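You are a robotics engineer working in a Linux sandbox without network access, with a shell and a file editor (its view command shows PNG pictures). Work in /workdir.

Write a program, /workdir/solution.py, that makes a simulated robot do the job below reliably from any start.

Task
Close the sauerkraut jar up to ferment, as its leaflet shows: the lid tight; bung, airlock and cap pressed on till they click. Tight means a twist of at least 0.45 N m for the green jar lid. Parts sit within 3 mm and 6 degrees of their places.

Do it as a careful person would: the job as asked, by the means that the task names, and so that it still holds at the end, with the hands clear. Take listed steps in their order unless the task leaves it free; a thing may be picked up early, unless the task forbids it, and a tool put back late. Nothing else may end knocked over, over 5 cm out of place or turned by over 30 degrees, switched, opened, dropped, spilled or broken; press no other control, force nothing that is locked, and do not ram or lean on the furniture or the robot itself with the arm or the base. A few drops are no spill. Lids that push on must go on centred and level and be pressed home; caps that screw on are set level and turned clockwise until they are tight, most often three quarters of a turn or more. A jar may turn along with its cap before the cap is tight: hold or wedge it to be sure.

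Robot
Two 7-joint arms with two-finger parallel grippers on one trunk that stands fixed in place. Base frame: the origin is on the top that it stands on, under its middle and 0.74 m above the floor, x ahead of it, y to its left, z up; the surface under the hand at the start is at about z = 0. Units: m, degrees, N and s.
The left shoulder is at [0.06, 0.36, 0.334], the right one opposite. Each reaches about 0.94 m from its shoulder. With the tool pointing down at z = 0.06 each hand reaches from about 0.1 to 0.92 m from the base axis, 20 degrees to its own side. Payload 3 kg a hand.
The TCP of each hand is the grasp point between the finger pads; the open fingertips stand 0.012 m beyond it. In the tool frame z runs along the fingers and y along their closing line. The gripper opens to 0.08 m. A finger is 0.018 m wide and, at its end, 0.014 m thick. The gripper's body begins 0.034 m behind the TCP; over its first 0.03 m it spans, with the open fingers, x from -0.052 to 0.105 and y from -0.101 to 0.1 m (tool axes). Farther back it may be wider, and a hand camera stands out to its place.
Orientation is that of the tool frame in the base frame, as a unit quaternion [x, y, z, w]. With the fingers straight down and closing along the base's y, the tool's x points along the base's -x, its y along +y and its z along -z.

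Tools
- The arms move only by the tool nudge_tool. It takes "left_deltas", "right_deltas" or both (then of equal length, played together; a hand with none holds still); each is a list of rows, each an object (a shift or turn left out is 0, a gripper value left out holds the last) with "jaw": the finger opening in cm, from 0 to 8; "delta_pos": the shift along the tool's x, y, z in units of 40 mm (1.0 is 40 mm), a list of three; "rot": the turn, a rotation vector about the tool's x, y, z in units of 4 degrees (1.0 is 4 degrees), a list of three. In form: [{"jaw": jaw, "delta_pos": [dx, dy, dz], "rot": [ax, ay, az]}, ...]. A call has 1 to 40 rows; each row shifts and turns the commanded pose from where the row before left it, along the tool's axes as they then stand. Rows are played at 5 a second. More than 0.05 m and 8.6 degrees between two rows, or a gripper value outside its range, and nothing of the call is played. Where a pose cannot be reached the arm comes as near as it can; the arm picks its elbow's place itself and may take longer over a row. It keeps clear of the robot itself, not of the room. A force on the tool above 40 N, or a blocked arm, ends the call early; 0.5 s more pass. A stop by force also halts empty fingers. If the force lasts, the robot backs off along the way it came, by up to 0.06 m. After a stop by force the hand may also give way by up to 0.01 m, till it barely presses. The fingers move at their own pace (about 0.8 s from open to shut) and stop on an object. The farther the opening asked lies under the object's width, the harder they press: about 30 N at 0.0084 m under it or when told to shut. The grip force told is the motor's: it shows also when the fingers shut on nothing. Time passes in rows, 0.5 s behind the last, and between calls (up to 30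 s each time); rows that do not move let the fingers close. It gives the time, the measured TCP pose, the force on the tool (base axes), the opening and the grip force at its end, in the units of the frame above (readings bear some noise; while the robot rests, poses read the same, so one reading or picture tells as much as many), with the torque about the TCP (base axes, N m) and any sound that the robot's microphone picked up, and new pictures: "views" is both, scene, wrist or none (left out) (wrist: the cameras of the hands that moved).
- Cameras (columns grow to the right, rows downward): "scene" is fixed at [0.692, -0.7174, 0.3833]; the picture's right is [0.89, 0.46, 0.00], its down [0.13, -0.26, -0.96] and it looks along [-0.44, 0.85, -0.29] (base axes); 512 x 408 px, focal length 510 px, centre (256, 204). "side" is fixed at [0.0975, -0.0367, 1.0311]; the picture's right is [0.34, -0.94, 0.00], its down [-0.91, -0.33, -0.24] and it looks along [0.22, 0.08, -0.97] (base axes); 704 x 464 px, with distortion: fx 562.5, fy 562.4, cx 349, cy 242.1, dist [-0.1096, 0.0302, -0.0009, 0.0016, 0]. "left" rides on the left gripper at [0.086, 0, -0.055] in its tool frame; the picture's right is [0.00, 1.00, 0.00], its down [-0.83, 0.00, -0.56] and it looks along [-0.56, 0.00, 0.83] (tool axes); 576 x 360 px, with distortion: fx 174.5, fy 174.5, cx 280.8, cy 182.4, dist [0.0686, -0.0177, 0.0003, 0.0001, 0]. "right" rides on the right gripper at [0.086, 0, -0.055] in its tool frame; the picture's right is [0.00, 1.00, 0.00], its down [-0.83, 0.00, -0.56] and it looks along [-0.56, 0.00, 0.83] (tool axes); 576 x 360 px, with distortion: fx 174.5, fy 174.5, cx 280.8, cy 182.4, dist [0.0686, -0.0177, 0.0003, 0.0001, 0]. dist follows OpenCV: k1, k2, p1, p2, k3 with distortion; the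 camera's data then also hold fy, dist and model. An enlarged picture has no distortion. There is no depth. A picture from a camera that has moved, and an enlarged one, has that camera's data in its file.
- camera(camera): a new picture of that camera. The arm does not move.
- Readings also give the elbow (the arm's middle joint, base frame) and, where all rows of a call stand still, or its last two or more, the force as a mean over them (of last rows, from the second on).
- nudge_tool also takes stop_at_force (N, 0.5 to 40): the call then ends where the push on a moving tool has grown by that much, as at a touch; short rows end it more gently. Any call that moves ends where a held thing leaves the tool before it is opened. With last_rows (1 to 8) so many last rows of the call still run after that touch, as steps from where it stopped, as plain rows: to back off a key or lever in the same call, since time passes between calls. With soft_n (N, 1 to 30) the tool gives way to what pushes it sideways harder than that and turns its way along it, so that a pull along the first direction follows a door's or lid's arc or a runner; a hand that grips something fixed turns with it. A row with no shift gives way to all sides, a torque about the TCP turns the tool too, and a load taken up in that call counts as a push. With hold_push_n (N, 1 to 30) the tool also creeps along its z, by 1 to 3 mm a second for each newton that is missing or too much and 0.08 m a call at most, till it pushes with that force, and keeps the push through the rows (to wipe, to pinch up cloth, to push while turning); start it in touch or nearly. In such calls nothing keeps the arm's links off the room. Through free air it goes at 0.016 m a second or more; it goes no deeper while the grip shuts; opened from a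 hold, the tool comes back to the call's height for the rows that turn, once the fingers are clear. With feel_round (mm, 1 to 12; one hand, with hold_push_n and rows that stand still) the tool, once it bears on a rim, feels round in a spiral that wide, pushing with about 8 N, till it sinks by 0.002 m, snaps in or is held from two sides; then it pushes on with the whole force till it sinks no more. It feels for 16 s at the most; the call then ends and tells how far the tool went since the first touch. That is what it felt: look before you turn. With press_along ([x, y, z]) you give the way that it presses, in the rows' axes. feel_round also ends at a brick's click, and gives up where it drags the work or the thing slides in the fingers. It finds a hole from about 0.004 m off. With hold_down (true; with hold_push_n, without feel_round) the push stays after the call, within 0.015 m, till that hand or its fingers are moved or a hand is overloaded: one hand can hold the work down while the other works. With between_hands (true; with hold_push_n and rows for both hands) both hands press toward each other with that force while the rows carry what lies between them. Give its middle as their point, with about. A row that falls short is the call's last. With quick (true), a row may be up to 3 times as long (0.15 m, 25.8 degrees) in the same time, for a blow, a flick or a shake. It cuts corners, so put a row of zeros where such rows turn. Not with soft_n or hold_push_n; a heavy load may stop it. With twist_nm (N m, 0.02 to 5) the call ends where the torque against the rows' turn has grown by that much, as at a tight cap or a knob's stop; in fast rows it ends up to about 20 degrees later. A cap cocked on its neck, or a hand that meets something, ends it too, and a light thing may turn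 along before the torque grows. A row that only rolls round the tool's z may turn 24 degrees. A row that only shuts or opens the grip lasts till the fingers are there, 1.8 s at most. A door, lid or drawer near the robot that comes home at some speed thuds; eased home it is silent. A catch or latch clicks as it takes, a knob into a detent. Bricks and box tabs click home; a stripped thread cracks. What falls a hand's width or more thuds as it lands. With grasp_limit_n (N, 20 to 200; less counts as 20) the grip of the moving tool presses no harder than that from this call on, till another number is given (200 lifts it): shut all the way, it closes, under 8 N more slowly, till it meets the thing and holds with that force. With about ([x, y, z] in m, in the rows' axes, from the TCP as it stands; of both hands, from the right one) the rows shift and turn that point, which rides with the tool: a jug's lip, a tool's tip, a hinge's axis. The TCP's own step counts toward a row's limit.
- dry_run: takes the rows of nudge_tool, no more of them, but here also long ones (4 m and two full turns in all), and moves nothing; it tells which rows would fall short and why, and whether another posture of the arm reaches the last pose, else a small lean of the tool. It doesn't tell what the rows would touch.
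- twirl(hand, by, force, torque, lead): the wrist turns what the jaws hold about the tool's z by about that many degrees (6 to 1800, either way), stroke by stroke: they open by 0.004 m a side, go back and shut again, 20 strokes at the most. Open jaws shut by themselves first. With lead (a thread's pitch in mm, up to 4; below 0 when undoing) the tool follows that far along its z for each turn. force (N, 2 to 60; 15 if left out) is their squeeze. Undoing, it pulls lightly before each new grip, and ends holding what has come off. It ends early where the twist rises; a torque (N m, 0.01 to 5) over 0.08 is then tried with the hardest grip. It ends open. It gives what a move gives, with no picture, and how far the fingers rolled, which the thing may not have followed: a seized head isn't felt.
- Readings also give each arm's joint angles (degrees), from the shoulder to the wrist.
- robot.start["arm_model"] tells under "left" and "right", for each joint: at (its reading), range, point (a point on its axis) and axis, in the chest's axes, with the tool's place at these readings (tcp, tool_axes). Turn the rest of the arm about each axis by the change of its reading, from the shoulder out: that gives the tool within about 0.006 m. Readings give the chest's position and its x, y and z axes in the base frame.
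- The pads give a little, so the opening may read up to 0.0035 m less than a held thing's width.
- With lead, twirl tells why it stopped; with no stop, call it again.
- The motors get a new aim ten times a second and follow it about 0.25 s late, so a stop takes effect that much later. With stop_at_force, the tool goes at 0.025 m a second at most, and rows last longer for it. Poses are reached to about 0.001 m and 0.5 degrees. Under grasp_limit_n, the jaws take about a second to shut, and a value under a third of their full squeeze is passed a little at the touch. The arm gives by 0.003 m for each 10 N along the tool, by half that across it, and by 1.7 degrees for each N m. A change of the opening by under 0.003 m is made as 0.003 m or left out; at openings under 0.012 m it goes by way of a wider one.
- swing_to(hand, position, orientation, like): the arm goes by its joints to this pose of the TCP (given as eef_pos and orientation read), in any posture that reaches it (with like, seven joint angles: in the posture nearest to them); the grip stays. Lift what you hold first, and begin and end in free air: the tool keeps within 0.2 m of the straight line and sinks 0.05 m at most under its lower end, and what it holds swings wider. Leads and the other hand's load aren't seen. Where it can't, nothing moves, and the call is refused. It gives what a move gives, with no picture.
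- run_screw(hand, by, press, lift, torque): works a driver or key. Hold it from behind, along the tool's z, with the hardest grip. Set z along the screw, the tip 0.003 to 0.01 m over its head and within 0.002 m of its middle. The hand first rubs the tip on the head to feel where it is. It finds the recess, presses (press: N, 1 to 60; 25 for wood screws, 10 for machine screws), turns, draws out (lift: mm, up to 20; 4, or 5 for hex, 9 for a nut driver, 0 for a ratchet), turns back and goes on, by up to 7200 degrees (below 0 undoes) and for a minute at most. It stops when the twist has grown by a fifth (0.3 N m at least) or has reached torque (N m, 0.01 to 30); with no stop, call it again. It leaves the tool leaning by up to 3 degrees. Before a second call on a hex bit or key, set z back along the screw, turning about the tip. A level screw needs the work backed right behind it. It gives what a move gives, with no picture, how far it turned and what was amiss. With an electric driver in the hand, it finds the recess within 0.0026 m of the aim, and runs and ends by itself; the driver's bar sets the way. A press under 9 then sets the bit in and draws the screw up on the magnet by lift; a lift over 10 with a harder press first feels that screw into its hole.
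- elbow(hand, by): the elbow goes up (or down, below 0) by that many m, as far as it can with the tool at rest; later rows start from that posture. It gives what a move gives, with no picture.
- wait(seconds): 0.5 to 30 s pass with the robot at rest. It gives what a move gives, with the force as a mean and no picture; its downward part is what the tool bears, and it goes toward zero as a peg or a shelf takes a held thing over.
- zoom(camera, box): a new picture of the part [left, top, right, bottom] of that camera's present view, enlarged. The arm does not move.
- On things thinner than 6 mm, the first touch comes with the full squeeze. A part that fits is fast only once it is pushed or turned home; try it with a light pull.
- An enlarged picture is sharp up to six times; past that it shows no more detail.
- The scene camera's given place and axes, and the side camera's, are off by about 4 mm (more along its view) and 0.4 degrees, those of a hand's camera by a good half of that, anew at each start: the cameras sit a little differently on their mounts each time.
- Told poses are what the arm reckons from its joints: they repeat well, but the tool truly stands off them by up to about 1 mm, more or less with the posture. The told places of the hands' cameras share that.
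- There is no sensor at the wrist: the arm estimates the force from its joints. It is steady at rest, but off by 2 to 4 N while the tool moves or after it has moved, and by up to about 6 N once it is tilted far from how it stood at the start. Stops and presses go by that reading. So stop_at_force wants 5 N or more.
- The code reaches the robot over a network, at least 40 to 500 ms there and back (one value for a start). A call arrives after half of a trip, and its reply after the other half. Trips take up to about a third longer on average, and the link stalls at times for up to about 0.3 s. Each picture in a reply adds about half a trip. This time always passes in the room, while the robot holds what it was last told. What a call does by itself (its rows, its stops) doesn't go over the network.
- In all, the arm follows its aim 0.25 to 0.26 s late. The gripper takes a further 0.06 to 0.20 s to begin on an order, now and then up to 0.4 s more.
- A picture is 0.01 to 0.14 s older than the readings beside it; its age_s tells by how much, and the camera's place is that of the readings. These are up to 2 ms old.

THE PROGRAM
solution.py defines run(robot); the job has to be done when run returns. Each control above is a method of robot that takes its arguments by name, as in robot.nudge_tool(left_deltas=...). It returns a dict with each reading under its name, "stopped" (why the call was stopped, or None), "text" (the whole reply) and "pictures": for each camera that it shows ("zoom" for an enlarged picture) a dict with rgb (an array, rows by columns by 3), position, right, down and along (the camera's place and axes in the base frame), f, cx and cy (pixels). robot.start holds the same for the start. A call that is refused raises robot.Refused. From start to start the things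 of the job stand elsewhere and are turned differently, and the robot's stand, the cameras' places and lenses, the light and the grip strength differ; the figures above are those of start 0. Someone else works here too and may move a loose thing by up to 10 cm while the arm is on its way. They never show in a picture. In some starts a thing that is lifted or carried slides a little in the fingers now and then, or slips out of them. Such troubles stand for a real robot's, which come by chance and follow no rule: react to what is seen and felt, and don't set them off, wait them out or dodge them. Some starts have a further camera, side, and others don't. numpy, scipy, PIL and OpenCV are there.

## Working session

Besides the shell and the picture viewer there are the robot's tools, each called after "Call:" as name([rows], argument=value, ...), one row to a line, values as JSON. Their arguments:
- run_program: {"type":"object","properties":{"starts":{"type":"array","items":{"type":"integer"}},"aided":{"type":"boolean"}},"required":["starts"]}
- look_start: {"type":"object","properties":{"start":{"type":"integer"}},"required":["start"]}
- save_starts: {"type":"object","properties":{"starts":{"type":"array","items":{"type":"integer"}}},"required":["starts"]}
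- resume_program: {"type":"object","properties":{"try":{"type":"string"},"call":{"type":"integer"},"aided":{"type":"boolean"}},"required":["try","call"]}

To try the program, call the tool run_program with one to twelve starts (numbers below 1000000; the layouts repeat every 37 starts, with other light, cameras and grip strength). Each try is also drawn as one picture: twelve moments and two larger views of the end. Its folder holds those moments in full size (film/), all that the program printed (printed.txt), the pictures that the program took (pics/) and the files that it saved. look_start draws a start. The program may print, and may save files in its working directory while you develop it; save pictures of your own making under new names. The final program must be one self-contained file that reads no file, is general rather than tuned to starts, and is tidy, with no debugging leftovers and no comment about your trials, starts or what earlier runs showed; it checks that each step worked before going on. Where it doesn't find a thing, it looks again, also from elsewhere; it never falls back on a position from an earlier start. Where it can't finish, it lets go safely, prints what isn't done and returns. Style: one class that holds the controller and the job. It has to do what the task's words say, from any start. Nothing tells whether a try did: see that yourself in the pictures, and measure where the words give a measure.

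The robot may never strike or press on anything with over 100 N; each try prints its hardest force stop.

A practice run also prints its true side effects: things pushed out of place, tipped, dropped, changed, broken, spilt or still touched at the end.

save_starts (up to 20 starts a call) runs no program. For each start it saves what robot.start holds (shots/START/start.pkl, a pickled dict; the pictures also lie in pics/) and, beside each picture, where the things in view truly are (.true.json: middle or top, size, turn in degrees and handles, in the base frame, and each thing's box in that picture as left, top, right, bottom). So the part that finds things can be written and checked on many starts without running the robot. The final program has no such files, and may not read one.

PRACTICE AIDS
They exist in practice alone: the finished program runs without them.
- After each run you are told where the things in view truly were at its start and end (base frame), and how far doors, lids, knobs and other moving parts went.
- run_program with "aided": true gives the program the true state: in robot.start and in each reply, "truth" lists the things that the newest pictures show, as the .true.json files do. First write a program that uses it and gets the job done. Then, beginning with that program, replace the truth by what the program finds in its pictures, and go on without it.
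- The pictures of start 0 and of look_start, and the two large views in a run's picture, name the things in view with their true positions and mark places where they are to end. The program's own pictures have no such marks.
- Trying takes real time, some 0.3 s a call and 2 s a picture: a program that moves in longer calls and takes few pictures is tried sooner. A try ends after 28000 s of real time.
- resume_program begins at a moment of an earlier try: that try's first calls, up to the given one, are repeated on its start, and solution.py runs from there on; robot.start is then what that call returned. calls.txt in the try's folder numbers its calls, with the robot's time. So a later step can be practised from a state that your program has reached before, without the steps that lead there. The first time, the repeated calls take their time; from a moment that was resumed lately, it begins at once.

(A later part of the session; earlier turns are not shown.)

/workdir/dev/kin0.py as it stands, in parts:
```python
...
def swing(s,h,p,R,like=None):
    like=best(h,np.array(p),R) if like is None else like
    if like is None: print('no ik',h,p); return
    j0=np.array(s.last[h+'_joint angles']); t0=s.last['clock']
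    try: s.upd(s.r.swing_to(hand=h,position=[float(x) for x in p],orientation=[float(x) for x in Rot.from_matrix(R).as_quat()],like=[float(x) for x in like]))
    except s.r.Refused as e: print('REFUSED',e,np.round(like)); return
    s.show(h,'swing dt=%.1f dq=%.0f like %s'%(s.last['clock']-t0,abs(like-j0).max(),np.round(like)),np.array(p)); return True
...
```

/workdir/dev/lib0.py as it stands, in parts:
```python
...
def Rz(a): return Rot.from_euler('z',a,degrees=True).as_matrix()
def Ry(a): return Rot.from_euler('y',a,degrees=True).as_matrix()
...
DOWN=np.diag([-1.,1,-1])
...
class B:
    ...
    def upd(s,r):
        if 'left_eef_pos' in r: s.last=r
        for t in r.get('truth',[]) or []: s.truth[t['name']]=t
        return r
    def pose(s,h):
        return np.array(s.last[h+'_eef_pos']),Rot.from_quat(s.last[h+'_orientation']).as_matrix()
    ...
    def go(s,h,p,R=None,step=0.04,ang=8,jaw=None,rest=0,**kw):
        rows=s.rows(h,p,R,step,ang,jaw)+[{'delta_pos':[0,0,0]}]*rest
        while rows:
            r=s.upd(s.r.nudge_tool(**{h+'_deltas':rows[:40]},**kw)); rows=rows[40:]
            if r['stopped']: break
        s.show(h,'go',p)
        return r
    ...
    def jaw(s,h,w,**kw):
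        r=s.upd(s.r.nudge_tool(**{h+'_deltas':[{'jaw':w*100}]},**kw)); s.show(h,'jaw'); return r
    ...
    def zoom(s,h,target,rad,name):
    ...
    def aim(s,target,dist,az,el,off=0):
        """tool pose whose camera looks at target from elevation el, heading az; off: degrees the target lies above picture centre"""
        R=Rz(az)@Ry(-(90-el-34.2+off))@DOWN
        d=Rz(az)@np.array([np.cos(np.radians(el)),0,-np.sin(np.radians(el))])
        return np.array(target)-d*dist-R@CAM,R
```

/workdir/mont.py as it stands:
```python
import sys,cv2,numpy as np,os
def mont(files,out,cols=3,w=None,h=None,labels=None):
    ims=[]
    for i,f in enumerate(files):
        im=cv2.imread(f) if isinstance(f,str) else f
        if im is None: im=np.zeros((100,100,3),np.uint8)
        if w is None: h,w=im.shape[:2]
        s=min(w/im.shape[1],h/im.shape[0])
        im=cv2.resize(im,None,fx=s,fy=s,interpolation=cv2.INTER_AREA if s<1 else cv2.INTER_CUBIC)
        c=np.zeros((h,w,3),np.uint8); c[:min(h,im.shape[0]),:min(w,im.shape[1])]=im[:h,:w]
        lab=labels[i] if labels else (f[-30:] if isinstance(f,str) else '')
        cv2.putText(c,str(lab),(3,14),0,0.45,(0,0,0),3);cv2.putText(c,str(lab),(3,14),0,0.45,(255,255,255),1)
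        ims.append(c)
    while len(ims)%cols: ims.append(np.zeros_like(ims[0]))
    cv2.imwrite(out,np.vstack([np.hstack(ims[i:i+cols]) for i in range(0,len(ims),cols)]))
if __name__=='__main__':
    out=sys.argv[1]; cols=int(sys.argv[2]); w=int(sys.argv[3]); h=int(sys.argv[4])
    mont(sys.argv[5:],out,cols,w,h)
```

```bash
cd /workdir; cut -c1-330 runs/005_start0/printed.txt | head -24
```

```text
DRY [0.4, 0.3, 0.2] {'stopped': None, 'text': 'every row is in reach', 'every row is in reach': '', 'pictures': {}}
DRY [0.19, 0.39, 0.04] {'stopped': None, 'text': "left hand would fall short: row 1 (row 1: the arm would meet the robot's body; short by 0.171 m and 0.0 degrees; no clear posture reaches the last pose from here)", 'left hand would fall short': "row 1 (row 1: the arm would meet the robot's body; short by 0.171 m and 0.0 degrees;
DRY [0.19, 0.39, 0.04] {'stopped': None, 'text': "right hand would fall short: row 1 (row 1: the arm would meet the robot's body; short by 0.143 m and 15.0 degrees; no clear posture reaches the last pose from here)", 'right hand would fall short': "row 1 (row 1: the arm would meet the robot's body; short by 0.143 m and 15.0 degr
DRY [0.1, 0.0, 0.1] {'stopped': None, 'text': "right hand would fall short: row 1 (row 1: the arm would meet the robot's body; short by 0.016 m and 0.0 degrees; no clear posture reaches the last pose from here; it does with the tool turned by [-11.0, 11.0, 0.0] degrees about the base axes)", 'right hand would fall short': "row 1
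DRY [0.4, 0.0, 0.3] {'stopped': None, 'text': 'every row is in reach', 'every row is in reach': '', 'pictures': {}}
swing dt=2.5 dq=30 like [ 12. -14.  13. 120.   3.  73.  23.] left t=2.5 pos [0.4994, 0.1501, 0.4202] err [-0.6  0.1  0.2] F [0.4, 0.3, 0.7] T [-0.06, -0.04, -0.17] open 0.08 0.0 q [11.3, -13.6, 13.0, 120.2, 3.1, 73.2, 23.1] stop None []
swing dt=3.3 dq=106 like [ 19. -17.   2. 124.  60.  64. -93.] right t=5.8 pos [0.4997, -0.0558, 0.5101] err [-0.3  0.4 -0.1] F [1.4, 1.2, 0.5] T [0.09, -0.22, 0.39] open 0.08 0.0 q [19.3, -17.3, 1.5, 123.8, 60.1, 63.9, -93.0] stop None []
swing dt=0.9 dq=0 like [ 12. -14.  13. 120.   3.  73.  23.] left t=6.7 pos [0.5001, 0.1498, 0.4203] err [ 0.1 -0.2  0.3] F [0.2, 0.2, 0.7] T [-0.06, -0.04, -0.17] open 0.08 0.1 q [11.3, -13.5, 13.0, 120.1, 3.1, 73.2, 23.1] stop None []
jaw left t=7.5 pos [0.5001, 0.1498, 0.4203] err None F [0.4, 0.4, 0.8] T [-0.07, -0.02, -0.16] open 0.08 0.0 q [11.3, -13.5, 13.0, 120.1, 3.1, 73.2, 23.1] stop None []
swing dt=3.3 dq=84 like [-16. -17.  37. 120.  10.  74. 107.] left t=10.8 pos [0.5002, 0.1502, 0.4206] err [0.2 0.2 0.6] F [0.4, 0.3, 0.7] T [-0.08, -0.08, -0.17] open 0.08 0.2 q [-14.8, -16.8, 36.1, 120.0, 10.0, 73.8, 107.3] stop None []
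jaw left t=11.6 pos [0.5002, 0.1502, 0.4206] err None F [0.4, 0.3, 0.8] T [-0.08, -0.06, -0.16] open 0.08 0.0 q [-14.8, -16.7, 36.1, 120.0, 10.0, 73.8, 107.2] stop None []
swing dt=1.3 dq=1 like [-16. -17.  37. 120.  10.  74. 107.] left t=12.9 pos [0.5002, 0.1502, 0.4206] err [0.2 0.2 0.6] F [0.4, 0.3, 0.7] T [-0.07, -0.06, -0.15] open 0.08 0.1 q [-14.8, -16.8, 36.1, 120.0, 10.0, 73.8, 107.2] stop None []
jaw left t=14.4 pos [0.5002, 0.1502, 0.4205] err None F [0.3, 0.4, 0.7] T [-0.09, -0.06, -0.16] open 0.0 23.1 q [-14.8, -16.8, 36.1, 120.0, 10.0, 73.8, 107.2] stop None []
swing dt=5.4 dq=174 like [ 12. -14.  13. 120.   3.  73. -67.] left t=19.8 pos [0.4997, 0.1498, 0.42] err [-0.3 -0.2  0. ] F [-0.2, -0.9, 0.4] T [0.05, 0.03, -0.16] open 0.0 23.4 q [11.4, -13.6, 12.9, 120.3, 3.0, 73.0, -66.9] stop None []
jaw left t=21.0 pos [0.4997, 0.1498, 0.4199] err None F [-0.2, -0.8, 0.5] T [0.01, 0.03, -0.15] open 0.04 0.0 q [11.4, -13.6, 12.9, 120.3, 3.0, 73.0, -66.8] stop None []
swing dt=4.4 dq=134 like [  6. -14.  17. 120.   4.  73.  67.] left t=25.4 pos [0.5001, 0.1499, 0.4201] err [ 0.1 -0.1  0.1] F [-0.7, 0.2, 0.4] T [-0.1, 0.07, -0.3] open 0.04 0.1 q [5.2, -13.8, 18.5, 120.0, 4.4, 73.4, 66.9] stop None []
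jaw left t=26.3 pos [0.5001, 0.1499, 0.4201] err None F [-0.6, 0.2, 0.4] T [-0.1, 0.07, -0.28] open 0.04 0.1 q [5.2, -13.8, 18.5, 120.0, 4.4, 73.4, 66.8] stop None []
small steps
[0.001, 0, 0] left t=27.6 pos [0.5011, 0.1506, 0.42] err [ 0.   0.7 -0.1] F [-1.0, -0.4, 0.2] T [-0.18, -0.12, -0.17] open 0.04 0.1 q [5.1, -13.7, 18.5, 119.9, 4.3, 73.3, 66.8] stop None []
[0.001, 0, 0] left t=28.4 pos [0.5024, 0.1497, 0.4198] err [ 0.3 -0.2 -0.3] F [-1.1, -0.5, 0.7] T [-0.17, -0.08, -0.22] open 0.04 0.0 q [5.1, -13.4, 18.5, 119.6, 4.2, 73.4, 66.8] stop None []
[0.001, 0, 0] left t=29.2 pos [0.5033, 0.1505, 0.4198] err [ 0.2  0.6 -0.3] F [-1.2, -0.3, 0.5] T [-0.12, -0.17, -0.24] open 0.04 0.0 q [5.1, -13.3, 18.5, 119.6, 4.2, 73.3, 66.7] stop None []
[0, 0.0005, 0] left t=30.1 pos [0.5028, 0.1502, 0.4199] err [-0.3 -0.2 -0.2] F [-1.2, -0.4, 0.4] T [-0.16, -0.18, -0.23] open 0.04 0.0 q [5.1, -13.4, 18.5, 119.6, 4.2, 73.4, 66.8] stop None []
[0, 0.0005, 0] left t=30.9 pos [0.5032, 0.1517, 0.4198] err [ 0.1  0.8 -0.3] F [-1.2, -0.4, 0.4] T [-0.22, -0.15, -0.2] open 0.04 0.0 q [5.0, -13.4, 18.4, 119.6, 4.2, 73.4, 66.6] stop None []
[0, 0.0005, 0] left t=31.8 pos [0.5032, 0.1516, 0.4199] err [ 0.1  0.2 -0.2] F [-1.2, -0.3, 0.4] T [-0.22, -0.13, -0.22] open 0.04 0.0 q [5.0, -13.4, 18.4, 119.6, 4.2, 73.4, 66.6] stop None []
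```

```bash
cd /workdir; cat > t4.py <<'E'
exec(open('dev/lib0.py').read())
from mont import mont
ims=[]
for n in ['h0_a','h1_a','h3_a','h0_b','h1_b','h2_b']:
    z=pickle.load(open(f'runs/005_start0/{n}.pkl','rb')); im=cv2.resize(z['rgb'][:,:,::-1].copy(),None,fx=1.5,fy=1.5,interpolation=cv2.INTER_CUBIC)
    p,R=z['other']; A=np.array([z['right'],z['down'],z['along']])
    def pr(x):
        q=A@(x-z['position']); return (int(1.5*(z['cx']+z['f']*q[0]/q[2])),int(1.5*(z['cy']+z['f']*q[1]/q[2])))
    ex=R[:,0] if n[1]=='0' else R[:,1]
    st=0.02 if n[-1]=='a' else 0.01
    for i in range(-8,9):
        for k in range(-14,2):
            cv2.circle(im,pr(p+ex*i*st+R[:,2]*k*st),2 if i and k else 3,(0,255,0) if i%5 and k%5 else (255,0,0),-1)
    ims.append(im[::-1,::-1][:,130:-130].copy())
mont(ims,'m.png',3,604,537)
E
python3 t4.py
```

```text
(no output)
```

View /workdir/m.png

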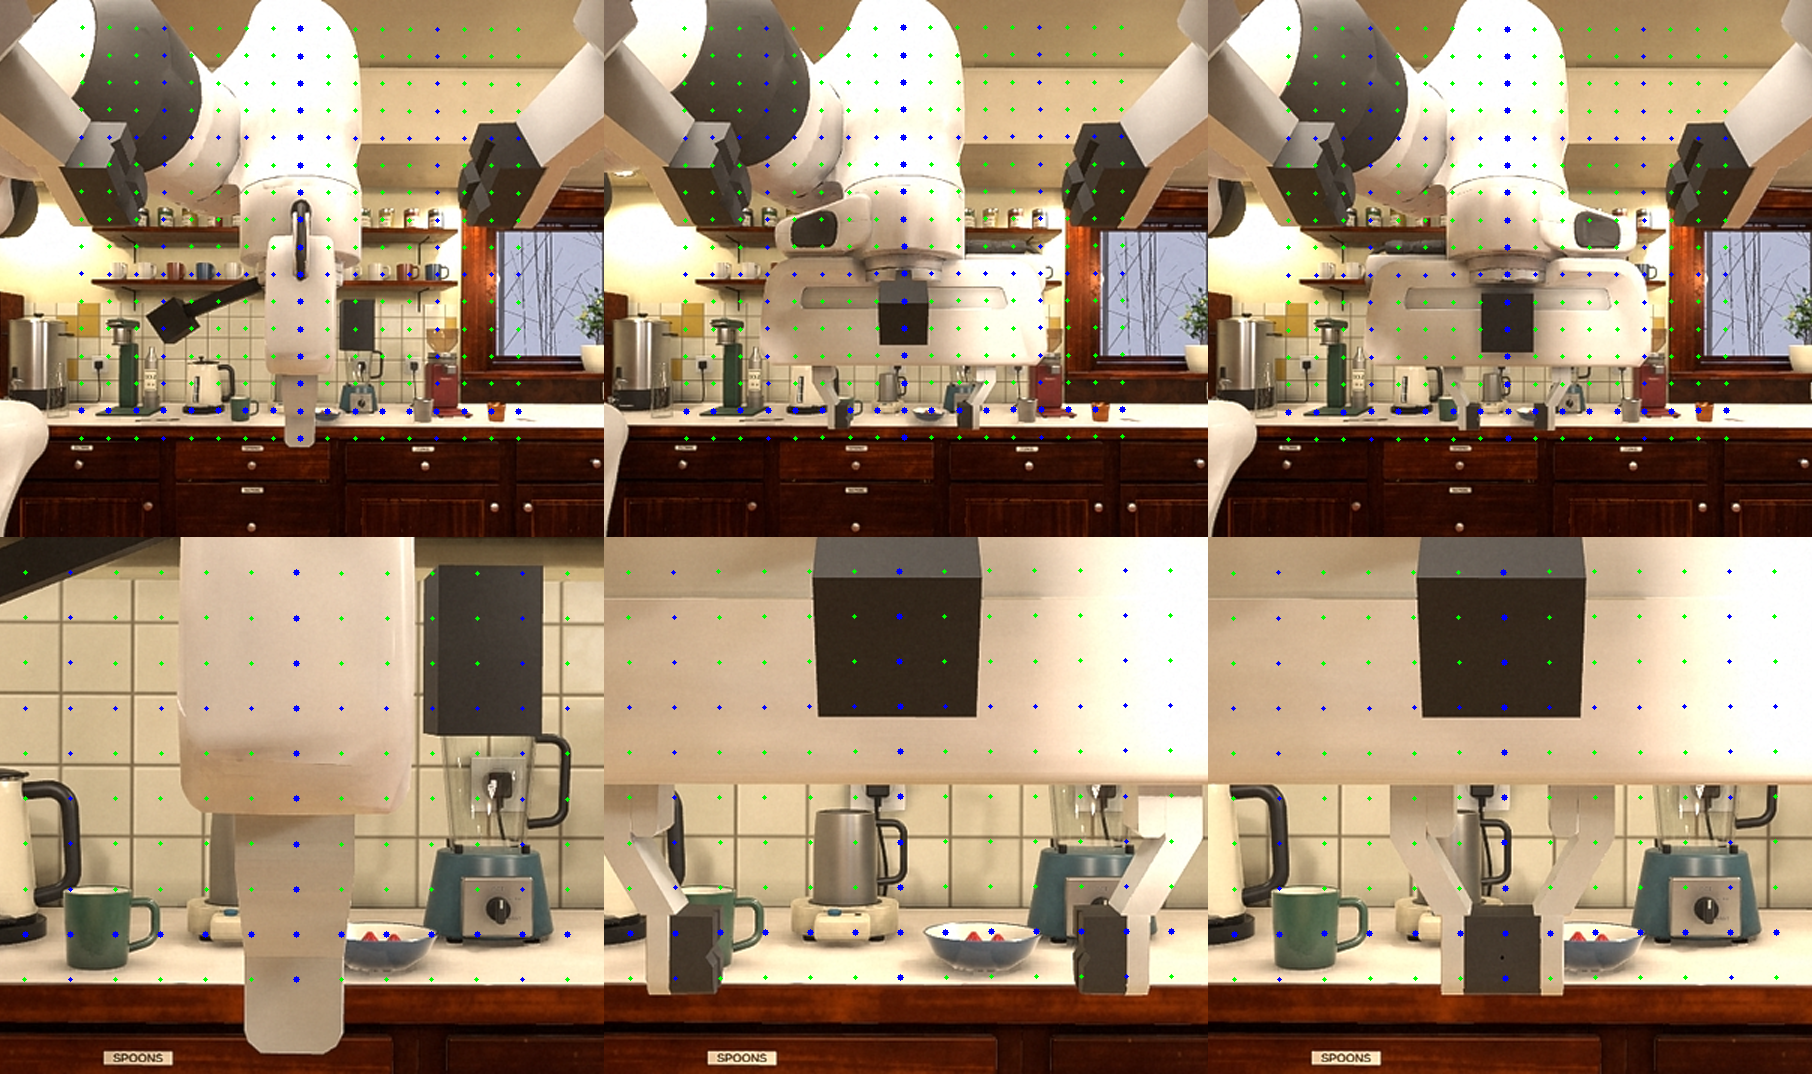

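```bash
cd /workdir; python3 - <<'E'
from mont import mont
import cv2
ims=[f'runs/005_start0/f{w}.png' for w in (8,4,0)]+[cv2.imread(f'shots/{s}/pics/000_{h}.png')[200:320,140:420] for s,h in[(1,'left'),(2,'left'),(3,'left'),(1,'right'),(2,'right'),(3,'right')]]
mont(ims,'m.png',3,576,300)
import numpy as np
# finger position variation between starts
for h in('left','right'):
    ref=cv2.cvtColor(cv2.imread(f'shots/0/pics/000_{h}.png'),cv2.COLOR_BGR2GRAY)
    for s in range(1,8):
        im=cv2.cvtColor(cv2.imread(f'shots/{s}/pics/000_{h}.png'),cv2.COLOR_BGR2GRAY)
        o=[]
        for x0,x1 in((130,195),(365,430)):
            r=cv2.matchTemplate(im[255:330,x0-15:x1+15],ref[270:315,x0:x1],cv2.TM_CCOEFF_NORMED); _,v,_,l=cv2.minMaxLoc(r); o.append((l[0]-15,l[1]-15,round(v,2)))
        print(h,s,o)
E
```

```text
left 1 [(-2, 0, 0.98), (-6, -1, 0.98)]
left 2 [(-1, -5, 0.84), (2, -5, 0.96)]
left 3 [(0, -7, 0.8), (-9, -8, 0.95)]
left 4 [(2, -6, 0.81), (2, -5, 0.98)]
left 5 [(-3, -3, 0.82), (-4, -3, 0.96)]
left 6 [(9, 15, 0.27), (-11, 11, 0.58)]
left 7 [(14, 15, 0.21), (-5, -4, 0.95)]
right 1 [(2, 1, 0.97), (0, 2, 0.72)]
right 2 [(1, 4, 0.89), (3, 4, 0.74)]
right 3 [(3, 1, 0.82), (8, 1, 0.76)]
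right 4 [(4, -3, 0.85), (-3, -5, 0.82)]
right 5 [(3, -3, 0.86), (-11, -4, 0.21)]
right 6 [(11, -11, 0.79), (-15, 1, 0.24)]
right 7 [(7, 0, 0.89), (5, 0, 0.79)]
```

View /workdir/m.png

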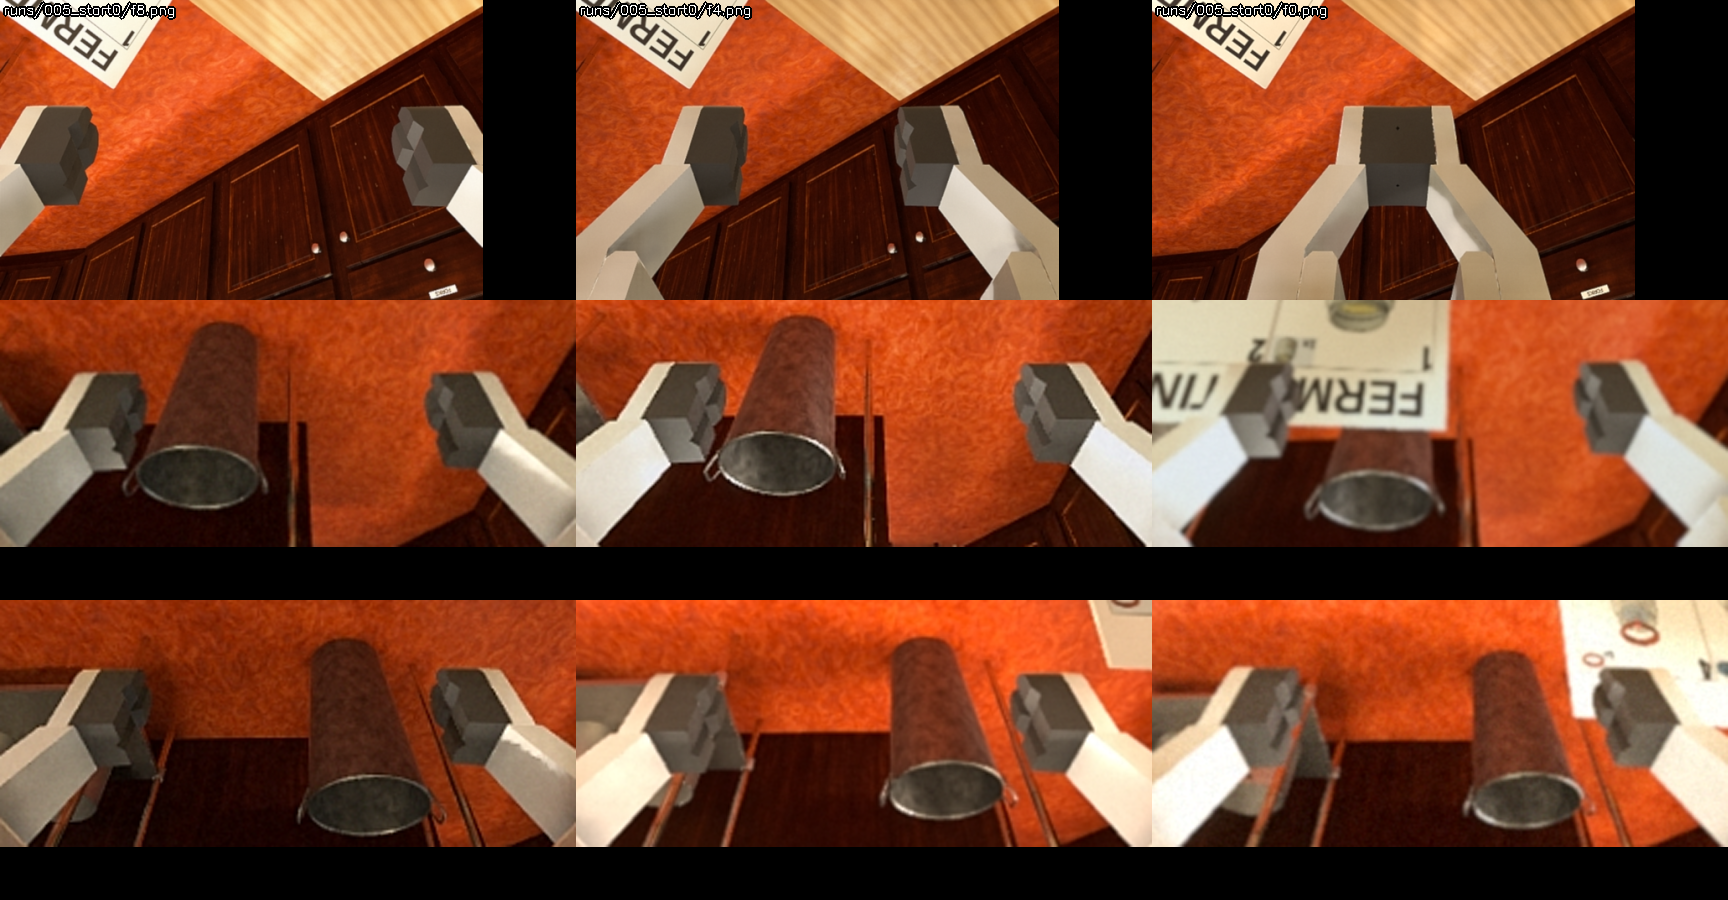

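```bash
cd /workdir; cat > t5.py <<'E'
exec(open('dev/lib0.py').read())
import glob
np.set_printoptions(suppress=True,precision=2,linewidth=200)
for f in sorted(glob.glob('runs/004_start0/v_*.pkl')+glob.glob('runs/005_start0/*.pkl')):
    z=pickle.load(open(f,'rb')); p,R=z['tool']
    print(f[-16:],R.T@(z['position']-p)*1000,R.T@z['along']*1000,R.T@z['right']*1000,z['f'],z['cx'],z['cy'],z['rgb'].shape)
E
python3 t5.py
```

```text
rt0/v_bell_0.pkl [ 84.35   0.81 -54.33] [-561.41   -1.65  827.56] [  -0.68 1000.06    1.57] 1051.8 292.7 396.5 (358, 576, 3)
rt0/v_bell_1.pkl [ 84.62   0.32 -53.41] [-562.78    1.05  826.6 ] [  1.   999.97  -0.72] 1052.6 298.7 479.7 (358, 576, 3)
rt0/v_body_0.pkl [ 85.67   1.05 -54.18] [-562.82   -0.71  826.59] [   0.12 1000.01    0.95] 715.8 290.9 436.0 (358, 576, 3)
rt0/v_body_1.pkl [ 84.87   0.81 -53.85] [-562.53   -0.52  826.78] [ -0.42 999.92   0.33] 800.4 295.9 346.5 (358, 576, 3)
rt0/v_bung_0.pkl [ 85.13   1.44 -54.06] [-562.24   -1.73  826.91] [  -0.36 1000.03    1.72] 1064.7 101.7 706.0 (358, 576, 3)
rt0/v_bung_1.pkl [ 84.96   1.32 -54.47] [-562.5    -0.72  826.87] [   0.94 1000.08    1.51] 1054.5 292.7 556.8 (358, 576, 3)
t0/v_guard_0.pkl [ 85.77  -0.32 -55.15] [-561.74    2.86  827.35] [  1.42 999.98  -2.53] 770.2 189.4 748.5 (358, 576, 3)
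t0/v_guard_1.pkl [ 85.57  -0.61 -54.86] [-562.52   -0.85  826.85] [   0.79 1000.07    1.5 ] 720.9 293.1 435.7 (358, 576, 3)
art0/v_jar_0.pkl [ 85.19  -0.3  -54.92] [-562.56    1.03  826.78] [   1.7  1000.06   -0.09] 568.2 441.2 301.3 (358, 576, 3)
art0/v_jar_1.pkl [ 84.93   0.12 -54.88] [-562.21    0.91  827.01] [ -0.05 999.94  -1.11] 536.8 285.8 273.7 (358, 576, 3)
art0/v_jar_2.pkl [ 85.27  -0.05 -55.07] [-563.42    0.32  826.1 ] [   0.28 1000.02   -0.16] 498.1 287.4 356.3 (358, 576, 3)
art0/v_lid_0.pkl [ 85.65  -0.2  -54.63] [-563.82    1.52  825.93] [   1.75 1000.     -0.58] 667.8 385.1 447.3 (358, 576, 3)
art0/v_lid_1.pkl [ 85.63  -0.12 -54.96] [-562.96   -0.76  826.57] [ -0.26 999.98   0.72] 538.6 290.2 374.1 (358, 576, 3)
rt0/v_seal_0.pkl [ 85.56   0.11 -54.69] [-562.65   -1.11  826.67] [  -0.56 1000.09    0.88] 655.0 289.2 341.1 (358, 576, 3)
rt0/v_seal_1.pkl [ 85.63  -0.08 -54.91] [-562.13    0.46  827.  ] [   0.92 1000.      0.2 ] 583.4 292.1 390.7 (358, 576, 3)
0/v_weight_0.pkl [ 85.9    0.23 -54.74] [-563.21   -1.19  826.35] [   0.36 1000.07    1.75] 682.4 649.1 679.2 (358, 576, 3)
0/v_weight_1.pkl [ 86.    -0.24 -54.89] [-562.89   -0.17  826.53] [   0.36 1000.01    0.48] 798.7 293.8 466.3 (358, 576, 3)
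05_start0/f0.pkl [ 86.04  -0.05 -55.13] [-561.66   -0.1   827.36] [  -0.2 1000.     0.1] 453.6 288.6 -7.9 (358, 576, 3)
05_start0/f4.pkl [ 86.11  -0.13 -55.03] [-561.66   -0.1   827.36] [  -0.2 1000.     0.2] 453.6 288.6 -7.9 (358, 576, 3)
05_start0/f8.pkl [ 86.11  -0.13 -55.13] [-561.66   -0.1   827.36] [  -0.2 1000.     0.2] 453.6 288.6 -7.9 (358, 576, 3)
_start0/h0_a.pkl [ 85.08   0.26 -53.1 ] [-562.78   -0.85  826.61] [  -0.59 1000.      0.63] 271.0 289.1 129.1 (358, 576, 3)
_start0/h0_b.pkl [ 85.08   0.26 -53.1 ] [-562.78   -0.95  826.61] [  -0.65 1000.      0.71] 896.0 292.0 242.2 (358, 576, 3)
_start0/h1_a.pkl [ 85.22   0.26 -53.12] [-562.78   -0.95  826.61] [  -0.65 1000.      0.71] 271.0 289.1 129.1 (358, 576, 3)
_start0/h1_b.pkl [ 85.22   0.26 -53.12] [-562.78   -0.95  826.61] [  -0.65 1000.      0.71] 896.0 292.0 242.2 (358, 576, 3)
_start0/h2_a.pkl [ 85.22   0.36 -53.12] [-562.78   -0.95  826.61] [  -0.65 1000.      0.71] 271.0 289.1 129.1 (358, 576, 3)
_start0/h2_b.pkl [ 85.08   0.36 -53.1 ] [-562.78   -0.95  826.61] [  -0.65 1000.      0.71] 896.0 292.0 242.2 (358, 576, 3)
_start0/h3_a.pkl [ 85.13   0.36 -53.18] [-562.78   -0.95  826.61] [  -0.65 1000.      0.71] 271.0 289.1 129.1 (358, 576, 3)
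_start0/h3_b.pkl [ 85.22   0.36 -53.12] [-562.78   -0.95  826.61] [  -0.65 1000.      0.71] 896.0 292.0 242.2 (358, 576, 3)
_start0/h4_a.pkl [ 85.08   0.36 -53.1 ] [-562.78   -0.85  826.61] [  -0.59 1000.      0.63] 271.0 289.1 129.1 (358, 576, 3)
_start0/h4_b.pkl [ 85.22   0.36 -53.12] [-562.78   -0.95  826.61] [  -0.65 1000.      0.71] 896.0 292.0 242.2 (358, 576, 3)
```

```bash
cd /workdir; cat > dev/e3.py <<'E'
def run(robot):
    b=B(robot)
    T=lambda n:np.array(b.truth[n]['centre'])
    def tr(*ns):
        b.upd(robot.camera(camera='side'))
        for n in ns: print('   TRUTH',{k:v for k,v in b.truth[n].items() if k not in('box','size')})
    h='right'
    b.swing('left',[0.4,0.6,0.4],Rz(30)@DOWN)
    jar=T('sauerkraut jar')*[1,1,0]
    def snap(h,pt,rad,name,other=None):
        z=b.zoom(h,pt,rad,name)
        if other: z['other']=b.pose(other); pickle.dump(z,open(name+'.pkl','wb'))
    Rg=Rz(60)@DOWN
    for n,off,gz,w,zpl in [('cabbage guard',0,0.030,0.04,0.075),('stoneware weight',0,0.025,0.05,0.08),('jar seal',0.041,0.0165,0.035,0.108),('green jar lid',0,0.036,0.075,0.10)]:
        k=n.split()[-1]
        c=T(n); z0=b.truth[n]['foot_top_z'][0]; o=Rg[:,1]*off*(-1)
        g=np.array([c[0],c[1],z0+gz])+o
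        b.swing(h,g*[1,1,0]+[0,0,0.2],Rg)
        b.go(h,g+[0,0,0.07],Rg,jaw=w); snap(h,c,0.06,k+'_pre')
        b.go(h,g,Rg,stop_at_force=10)
        b.jaw(h,0)
        b.go(h,g+[0,0,0.2],Rg); p,R=b.pose(h); snap(h,p-o+[0,0,-0.015],0.06,k+'_held')
        # show the underside
        Rs=Rz(90)@Ry(-75)@DOWN
        b.swing(h,[0.42,0.02,0.36],Rs)
        p,R=b.pose(h); cc=p-R[:,1]*off+R[:,2]*(gz-0.012)
        for i,(az,el) in enumerate([(-60,20),(-100,-5)] if k!='guard' else [(-60,20)]):
            if b.swing('left',*b.aim(cc,0.24,az,el,off=15)): snap('left',cc,0.06,k+'_under%d'%i,h)
        b.swing('left',*b.aim(jar+[0,0,0.11],0.36,-90,12,off=15))
        b.swing(h,jar+o+[0,0,0.19+gz],Rg); snap(h,jar+[0,0,0.11],0.07,k+'_over'); snap('left',jar+[0,0,0.11],0.06,k+'_sideover')
        b.go(h,jar+o+[0,0,0.135+gz],Rg,step=0.02); snap(h,jar+[0,0,0.12],0.06,k+'_near')
        b.go(h,jar+o+[0,0,zpl+gz-0.01],Rg,step=0.002,stop_at_force=6)
        snap(h,jar+[0,0,0.11],0.06,k+'_down'); tr(n)
        if k!='lid':
            b.jaw(h,w); p,R=b.pose(h); b.go(h,p+[0,0,0.1],Rg); snap(h,jar+[0,0,0.11],0.06,k+'_done'); snap('left',jar+[0,0,0.11],0.05,k+'_side'); tr(n)
        b.swing('left',[0.4,0.6,0.4],Rz(30)@DOWN)
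E
cat dev/lib0.py dev/kin0.py dev/e3.py > solution.py
```

```text
(no output)
```

Call:
run_program(starts=[15], aided=true)

```text
start 15: the program ran to its end; ended at 179 s after 102 calls; force stops 0; side effects: kraut lid is still touched; picture: runs/006_start15/film.png
truly, at the start (base frame, m): sauerkraut jar middle [0.347, 0.014, 0.059], turned 92.0 degrees; cabbage guard middle [0.255, 0.278, 0.027], turned 151.0 degrees; stoneware weight middle [0.305, 0.163, 0.024], turned -90.0 degrees; jar seal middle [0.46, 0.302, 0.015], turned 85.0 degrees; airlock bell middle [0.306, -0.098, 0.018], turned -109.0 degrees; green jar lid middle [0.43, 0.165, 0.028], turned -90.0 degrees; rubber bung middle [0.375, -0.195, 0.022], turned 24.0 degrees; airlock body middle [0.427, -0.078, 0.018], turned -151.0 degrees; airlock cap middle [0.291, -0.218, 0.016], turned -12.0 degrees; fermenting jar leaflet middle [0.625, 0.052, 0.133], turned -90.0 degrees; airlock board middle [0.363, -0.213, 0.017], turned -77.0 degrees; jar parts board middle [0.37, 0.225, 0.005], turned -90.0 degrees
truly, at the end (base frame, m): sauerkraut jar middle [0.346, 0.015, 0.059], turned 92.0 degrees; cabbage guard middle [0.346, 0.017, 0.097], turned 151.0 degrees; stoneware weight middle [0.346, 0.016, 0.098], turned -90.0 degrees; jar seal middle [0.46, 0.302, 0.015], turned 85.0 degrees; airlock bell middle [0.306, -0.098, 0.018], turned -109.0 degrees; green jar lid middle [0.346, 0.015, 0.131], turned -89.0 degrees; rubber bung middle [0.375, -0.195, 0.022], turned 24.0 degrees; airlock body middle [0.427, -0.078, 0.018], turned -151.0 degrees; airlock cap middle [0.291, -0.218, 0.016], turned -12.0 degrees; jar parts board middle [0.37, 0.225, 0.005], turned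 -90.0 degrees; airlock board middle [0.363, -0.213, 0.017], turned -77.0 degrees; fermenting jar leaflet middle [0.628, 0.052, 0.133], turned -91.0 degrees
16.2, 35.6, 5.2] stop None []
go right t=150.7 pos [0.4311, 0.1646, 0.2451] err [ 1.1 -0.4  0.1] F [0.3, 0.7, -1.7] T [-0.17, 0.0, -0.02] open 0.0473 37.8 q [37.3, 22.3, 19.4, 102.7, -8.7, 56.7, 0.2] stop None []
swing dt=4.8 dq=129 like [   4.  -15.   27.  145.  104.   61. -129.] right t=155.5 pos [0.4205, 0.0197, 0.3598] err [ 0.5 -0.3 -0.2] F [3.6, -0.3, 1.0] T [-0.31, 0.32, 0.13] open 0.0473 37.8 q [6.3, -14.6, 25.8, 144.7, 103.7, 60.7, -129.0] stop None []
swing dt=2.5 dq=64 like [ 16. -61.   9. 162.  52.  46. -63.] left t=158.0 pos [0.3561, 0.1539, 0.4674] err [-0.2 -0.3 -0.1] F [1.8, 0.4, -0.2] T [0.04, 0.29, -0.12] open 0.0799 0.1 q [17.7, -61.3, 8.1, 162.0, 51.4, 44.9, -62.3] stop None []
swing dt=3.0 dq=65 like [  10.  -16.  -15.  141.   67.   91. -127.] left t=161.0 pos [0.4501, 0.2052, 0.4027] err [1.  0.2 0.2] F [1.6, 1.0, -0.5] T [0.03, 0.06, -0.14] open 0.0799 0.0 q [10.1, -16.0, -15.5, 140.9, 66.4, 91.3, -126.8] stop None []
swing dt=2.4 dq=27 like [ -16.  -24.    3.  168.   61.   74. -143.] left t=163.4 pos [0.3465, 0.2745, 0.2297] err [-0.5 -0.  -0.2] F [1.2, 0.3, 0.2] T [0.02, -0.05, 0.03] open 0.0799 0.1 q [-14.2, -24.6, 0.8, 168.0, 61.1, 72.8, -142.9] stop None []
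swing dt=4.1 dq=120 like [ 34.  -4.  19. 141.   2.  43.  -9.] right t=167.5 pos [0.347, 0.0141, 0.2259] err [ 0.   0.1 -0.1] F [-0.8, 1.8, -0.8] T [-0.19, -0.17, 0.09] open 0.0473 37.4 q [31.2, -4.4, 21.3, 140.7, 2.5, 43.5, -9.2] stop None []
go right t=169.8 pos [0.3472, 0.0145, 0.1715] err [0.2 0.5 0.5] F [-0.5, 0.2, -1.7] T [-0.01, -0.06, 0.1] open 0.0473 37.4 q [31.0, 2.7, 21.4, 142.6, -1.6, 34.9, -6.3] stop None []
go right t=173.7 pos [0.3457, 0.0147, 0.1484] err [-1.3  0.7 22.4] F [-1.6, 3.2, 0.1] T [-0.19, -0.24, 0.16] open 0.0473 37.3 q [31.3, 6.1, 21.0, 143.0, -4.5, 31.4, -4.0] stop stopped in row 13 (right hand): the force on the tool changed by as much as was asked; the commanded pose now lies on the row's line, as far along as the tool got ["stopped in row 13 (right hand): the force on the tool changed by as much as was asked; the commanded pose now lies on the row's line, as far along as the tool got"]
   TRUTH {'name': 'green jar lid', 'centre': [0.346, 0.015, 0.131], 'yaw': -89.0, 'tilt': 0, 'foot_top_z': [0.113, 0.15]}
swing dt=5.5 dq=144 like [-18. -27. -15. 135.  -7.  71.   1.] left t=179.2 pos [0.3996, 0.6002, 0.4002] err [-0.4  0.2  0.2] F [0.6, -0.1, -1.0] T [0.07, 0.13, -0.24] open 0.0799 0.1 q [-18.1, -26.6, -14.8, 134.6, -6.9, 71.2, 0.8] stop None []
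```

```bash
cd /workdir; sed -e 's/ q \[[^]]*\]//' -e 's/like \[[^]]*\]//' runs/006_start15/printed.txt | grep -v "^swing.*stop None \[\]" | cut -c1-300 | head -50
```

```text
go right t=7.2 pos [0.2554, 0.278, 0.1089] err [ 0.4  0.  -0.1] F [0.7, 0.3, -1.5] T [-0.12, 0.01, 0.07] open 0.0401 0.1 stop None []
go right t=11.2 pos [0.2553, 0.2779, 0.0396] err [ 0.3 -0.1  0.6] F [0.1, -0.7, 0.0] T [0.01, 0.06, 0.18] open 0.0401 0.0 stop None []
jaw right t=12.7 pos [0.2554, 0.2779, 0.0397] err None F [0.4, -0.3, 0.1] T [-0.06, 0.05, 0.14] open 0.0109 38.1 stop None []
go right t=14.5 pos [0.2549, 0.2776, 0.2385] err [-0.1 -0.4 -0.5] F [-0.2, -0.4, -1.5] T [0.08, -0.01, -0.09] open 0.0109 37.4 stop None []
go right t=33.0 pos [0.3467, 0.0147, 0.1652] err [-0.3  0.7  0.2] F [0.7, 0.6, -0.6] T [-0.04, 0.09, 0.2] open 0.0109 37.4 stop None []
go right t=40.6 pos [0.3477, 0.015, 0.1104] err [ 0.7  1.  15.4] F [-0.2, 0.5, 0.2] T [0.02, -0.05, 0.09] open 0.0109 38.0 stop stopped in row 32 (right hand): the force on the tool changed by as much as was asked; the commanded pose now lies on the row's line, as far along as the tool got ["stopped
   TRUTH {'name': 'cabbage guard', 'centre': [0.347, 0.015, 0.098], 'yaw': 151.0, 'tilt': 0, 'foot_top_z': [0.08, 0.115]}
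jaw right t=42.8 pos [0.3477, 0.0148, 0.1104] err None F [-0.4, 0.3, -0.5] T [0.02, -0.03, 0.08] open 0.0401 0.0 stop None []
go right t=44.2 pos [0.347, 0.014, 0.211] err [-0.7 -0.8  0.6] F [-0.4, 0.3, 0.4] T [-0.01, -0.04, -0.14] open 0.0401 0.0 stop None []
   TRUTH {'name': 'cabbage guard', 'centre': [0.347, 0.015, 0.098], 'yaw': 151.0, 'tilt': 0, 'foot_top_z': [0.08, 0.115]}
go right t=53.0 pos [0.3055, 0.1639, 0.1039] err [ 0.5  0.9 -0.1] F [0.8, 0.4, -0.5] T [-0.13, 0.05, 0.07] open 0.05 0.1 stop None []
go right t=57.1 pos [0.3045, 0.1631, 0.034] err [-0.5  0.1  0. ] F [0.5, 0.5, 0.1] T [0.01, 0.0, 0.26] open 0.05 0.1 stop None []
jaw right t=58.5 pos [0.3047, 0.1629, 0.0341] err None F [0.6, 0.7, 0.1] T [-0.05, -0.03, 0.25] open 0.0255 38.4 stop None []
go right t=60.3 pos [0.3052, 0.1631, 0.2337] err [ 0.2  0.1 -0.3] F [1.3, -0.4, -2.0] T [-0.04, -0.04, 0.04] open 0.0255 38.1 stop None []
go right t=79.6 pos [0.3473, 0.0143, 0.1604] err [0.3 0.3 0.4] F [-0.4, -0.6, -1.4] T [0.02, -0.18, 0.14] open 0.0255 37.8 stop None []
go right t=86.5 pos [0.3477, 0.0146, 0.1093] err [ 0.7  0.6 14.3] F [0.3, -1.0, -1.0] T [0.09, 0.03, 0.09] open 0.0255 38.1 stop stopped in row 28 (right hand): the force on the tool changed by as much as was asked; the commanded pose now lies on the row's line, as far along as the tool got ["stoppe
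   TRUTH {'name': 'stoneware weight', 'centre': [0.348, 0.015, 0.099], 'yaw': -90.0, 'tilt': 0, 'foot_top_z': [0.084, 0.113]}
jaw right t=88.8 pos [0.3477, 0.0143, 0.1096] err None F [-0.4, -2.8, 0.1] T [0.08, -0.02, 0.02] open 0.0486 0.0 stop None []
go right t=90.2 pos [0.3468, 0.0139, 0.2091] err [-0.9 -0.4 -0.5] F [-0.8, 0.1, -1.6] T [0.05, -0.19, -0.03] open 0.0496 0.0 stop None []
   TRUTH {'name': 'stoneware weight', 'centre': [0.348, 0.015, 0.098], 'yaw': -90.0, 'tilt': 0, 'foot_top_z': [0.084, 0.113]}
go right t=100.8 pos [0.4966, 0.2825, 0.0961] err [1.1 1.  0.6] F [-0.1, 0.1, -1.3] T [-0.09, -0.06, -0.03] open 0.0347 0.0 stop None []
go right t=104.0 pos [0.4954, 0.2813, 0.0576] err [-0.1 -0.2 32.1] F [0.4, 0.5, -0.7] T [-0.04, -0.03, -0.05] open 0.0347 0.1 stop stopped in row 2 (right hand): the force on the tool changed by as much as was asked; the commanded pose now lies on the row's line, as far along as the tool got ["stopp
jaw right t=105.5 pos [0.4954, 0.2814, 0.0581] err None F [0.3, 0.8, -1.1] T [-0.07, -0.03, -0.07] open 0.0 29.6 stop None []
go right t=107.3 pos [0.4959, 0.2812, 0.2248] err [ 0.4 -0.3 -0.7] F [-0.2, -0.3, -1.0] T [0.02, 0.03, 0.1] open 0.0 29.4 stop None []
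go right t=125.8 pos [0.3825, -0.0066, 0.1507] err [-0.  -0.1 -0.8] F [0.7, -0.6, -0.2] T [0.14, 0.05, 0.0] open 0.0 29.5 stop None []
go right t=129.7 pos [0.3823, -0.0069, 0.1305] err [-0.2 -0.4 16. ] F [-0.4, 0.1, -0.1] T [-0.02, -0.12, 0.13] open 0.0 29.7 stop stopped in row 13 (right hand): the force on the tool changed by as much as was asked; the commanded pose now lies on the row's line, as far along as the tool got ["stopp
   TRUTH {'name': 'jar seal', 'centre': [0.46, 0.302, 0.015], 'yaw': 85.0, 'tilt': 0, 'foot_top_z': [0.009, 0.021]}
jaw right t=132.0 pos [0.3824, -0.0069, 0.1304] err None F [0.0, 0.5, -0.7] T [-0.02, -0.11, 0.13] open 0.035 0.1 stop None []
go right t=133.4 pos [0.382, -0.0069, 0.2305] err [-0.4  0.   0.1] F [-1.3, 1.2, -1.0] T [-0.19, -0.11, -0.17] open 0.035 0.1 stop None []
   TRUTH {'name': 'jar seal', 'centre': [0.46, 0.302, 0.015], 'yaw': 85.0, 'tilt': 0, 'foot_top_z': [0.009, 0.021]}
go right t=142.7 pos [0.4302, 0.1656, 0.1154] err [0.2 0.6 0.4] F [-0.4, -0.1, -0.6] T [0.04, -0.02, 0.03] open 0.0751 0.0 stop None []
go right t=146.8 pos [0.4294, 0.1649, 0.0444] err [-0.6 -0.1 -0.6] F [0.7, 1.3, -0.1] T [-0.21, 0.08, 0.04] open 0.0751 0.1 stop None []
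jaw right t=148.7 pos [0.4296, 0.1648, 0.0446] err None F [0.7, 2.0, -0.1] T [-0.26, 0.07, 0.06] open 0.0473 37.9 stop None []
go right t=150.7 pos [0.4311, 0.1646, 0.2451] err [ 1.1 -0.4  0.1] F [0.3, 0.7, -1.7] T [-0.17, 0.0, -0.02] open 0.0473 37.8 stop None []
go right t=169.8 pos [0.3472, 0.0145, 0.1715] err [0.2 0.5 0.5] F [-0.5, 0.2, -1.7] T [-0.01, -0.06, 0.1] open 0.0473 37.4 stop None []
go right t=173.7 pos [0.3457, 0.0147, 0.1484] err [-1.3  0.7 22.4] F [-1.6, 3.2, 0.1] T [-0.19, -0.24, 0.16] open 0.0473 37.3 stop stopped in row 13 (right hand): the force on the tool changed by as much as was asked; the commanded pose now lies on the row's line, as far along as the tool got ["stop
   TRUTH {'name': 'green jar lid', 'centre': [0.346, 0.015, 0.131], 'yaw': -89.0, 'tilt': 0, 'foot_top_z': [0.113, 0.15]}
```

```bash
cd /workdir/runs/006_start15; python3 ../../mont.py ../../m.png 4 480 300 guard_held.png guard_under0.png guard_over.png guard_near.png guard_down.png guard_done.png guard_side.png weight_under0.png weight_under1.png weight_over.png weight_near.png weight_done.png weight_side.png lid_held.png lid_under0.png lid_under1.png lid_over.png lid_sideover.png lid_near.png lid_down.png
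```

```text
(no output)
```

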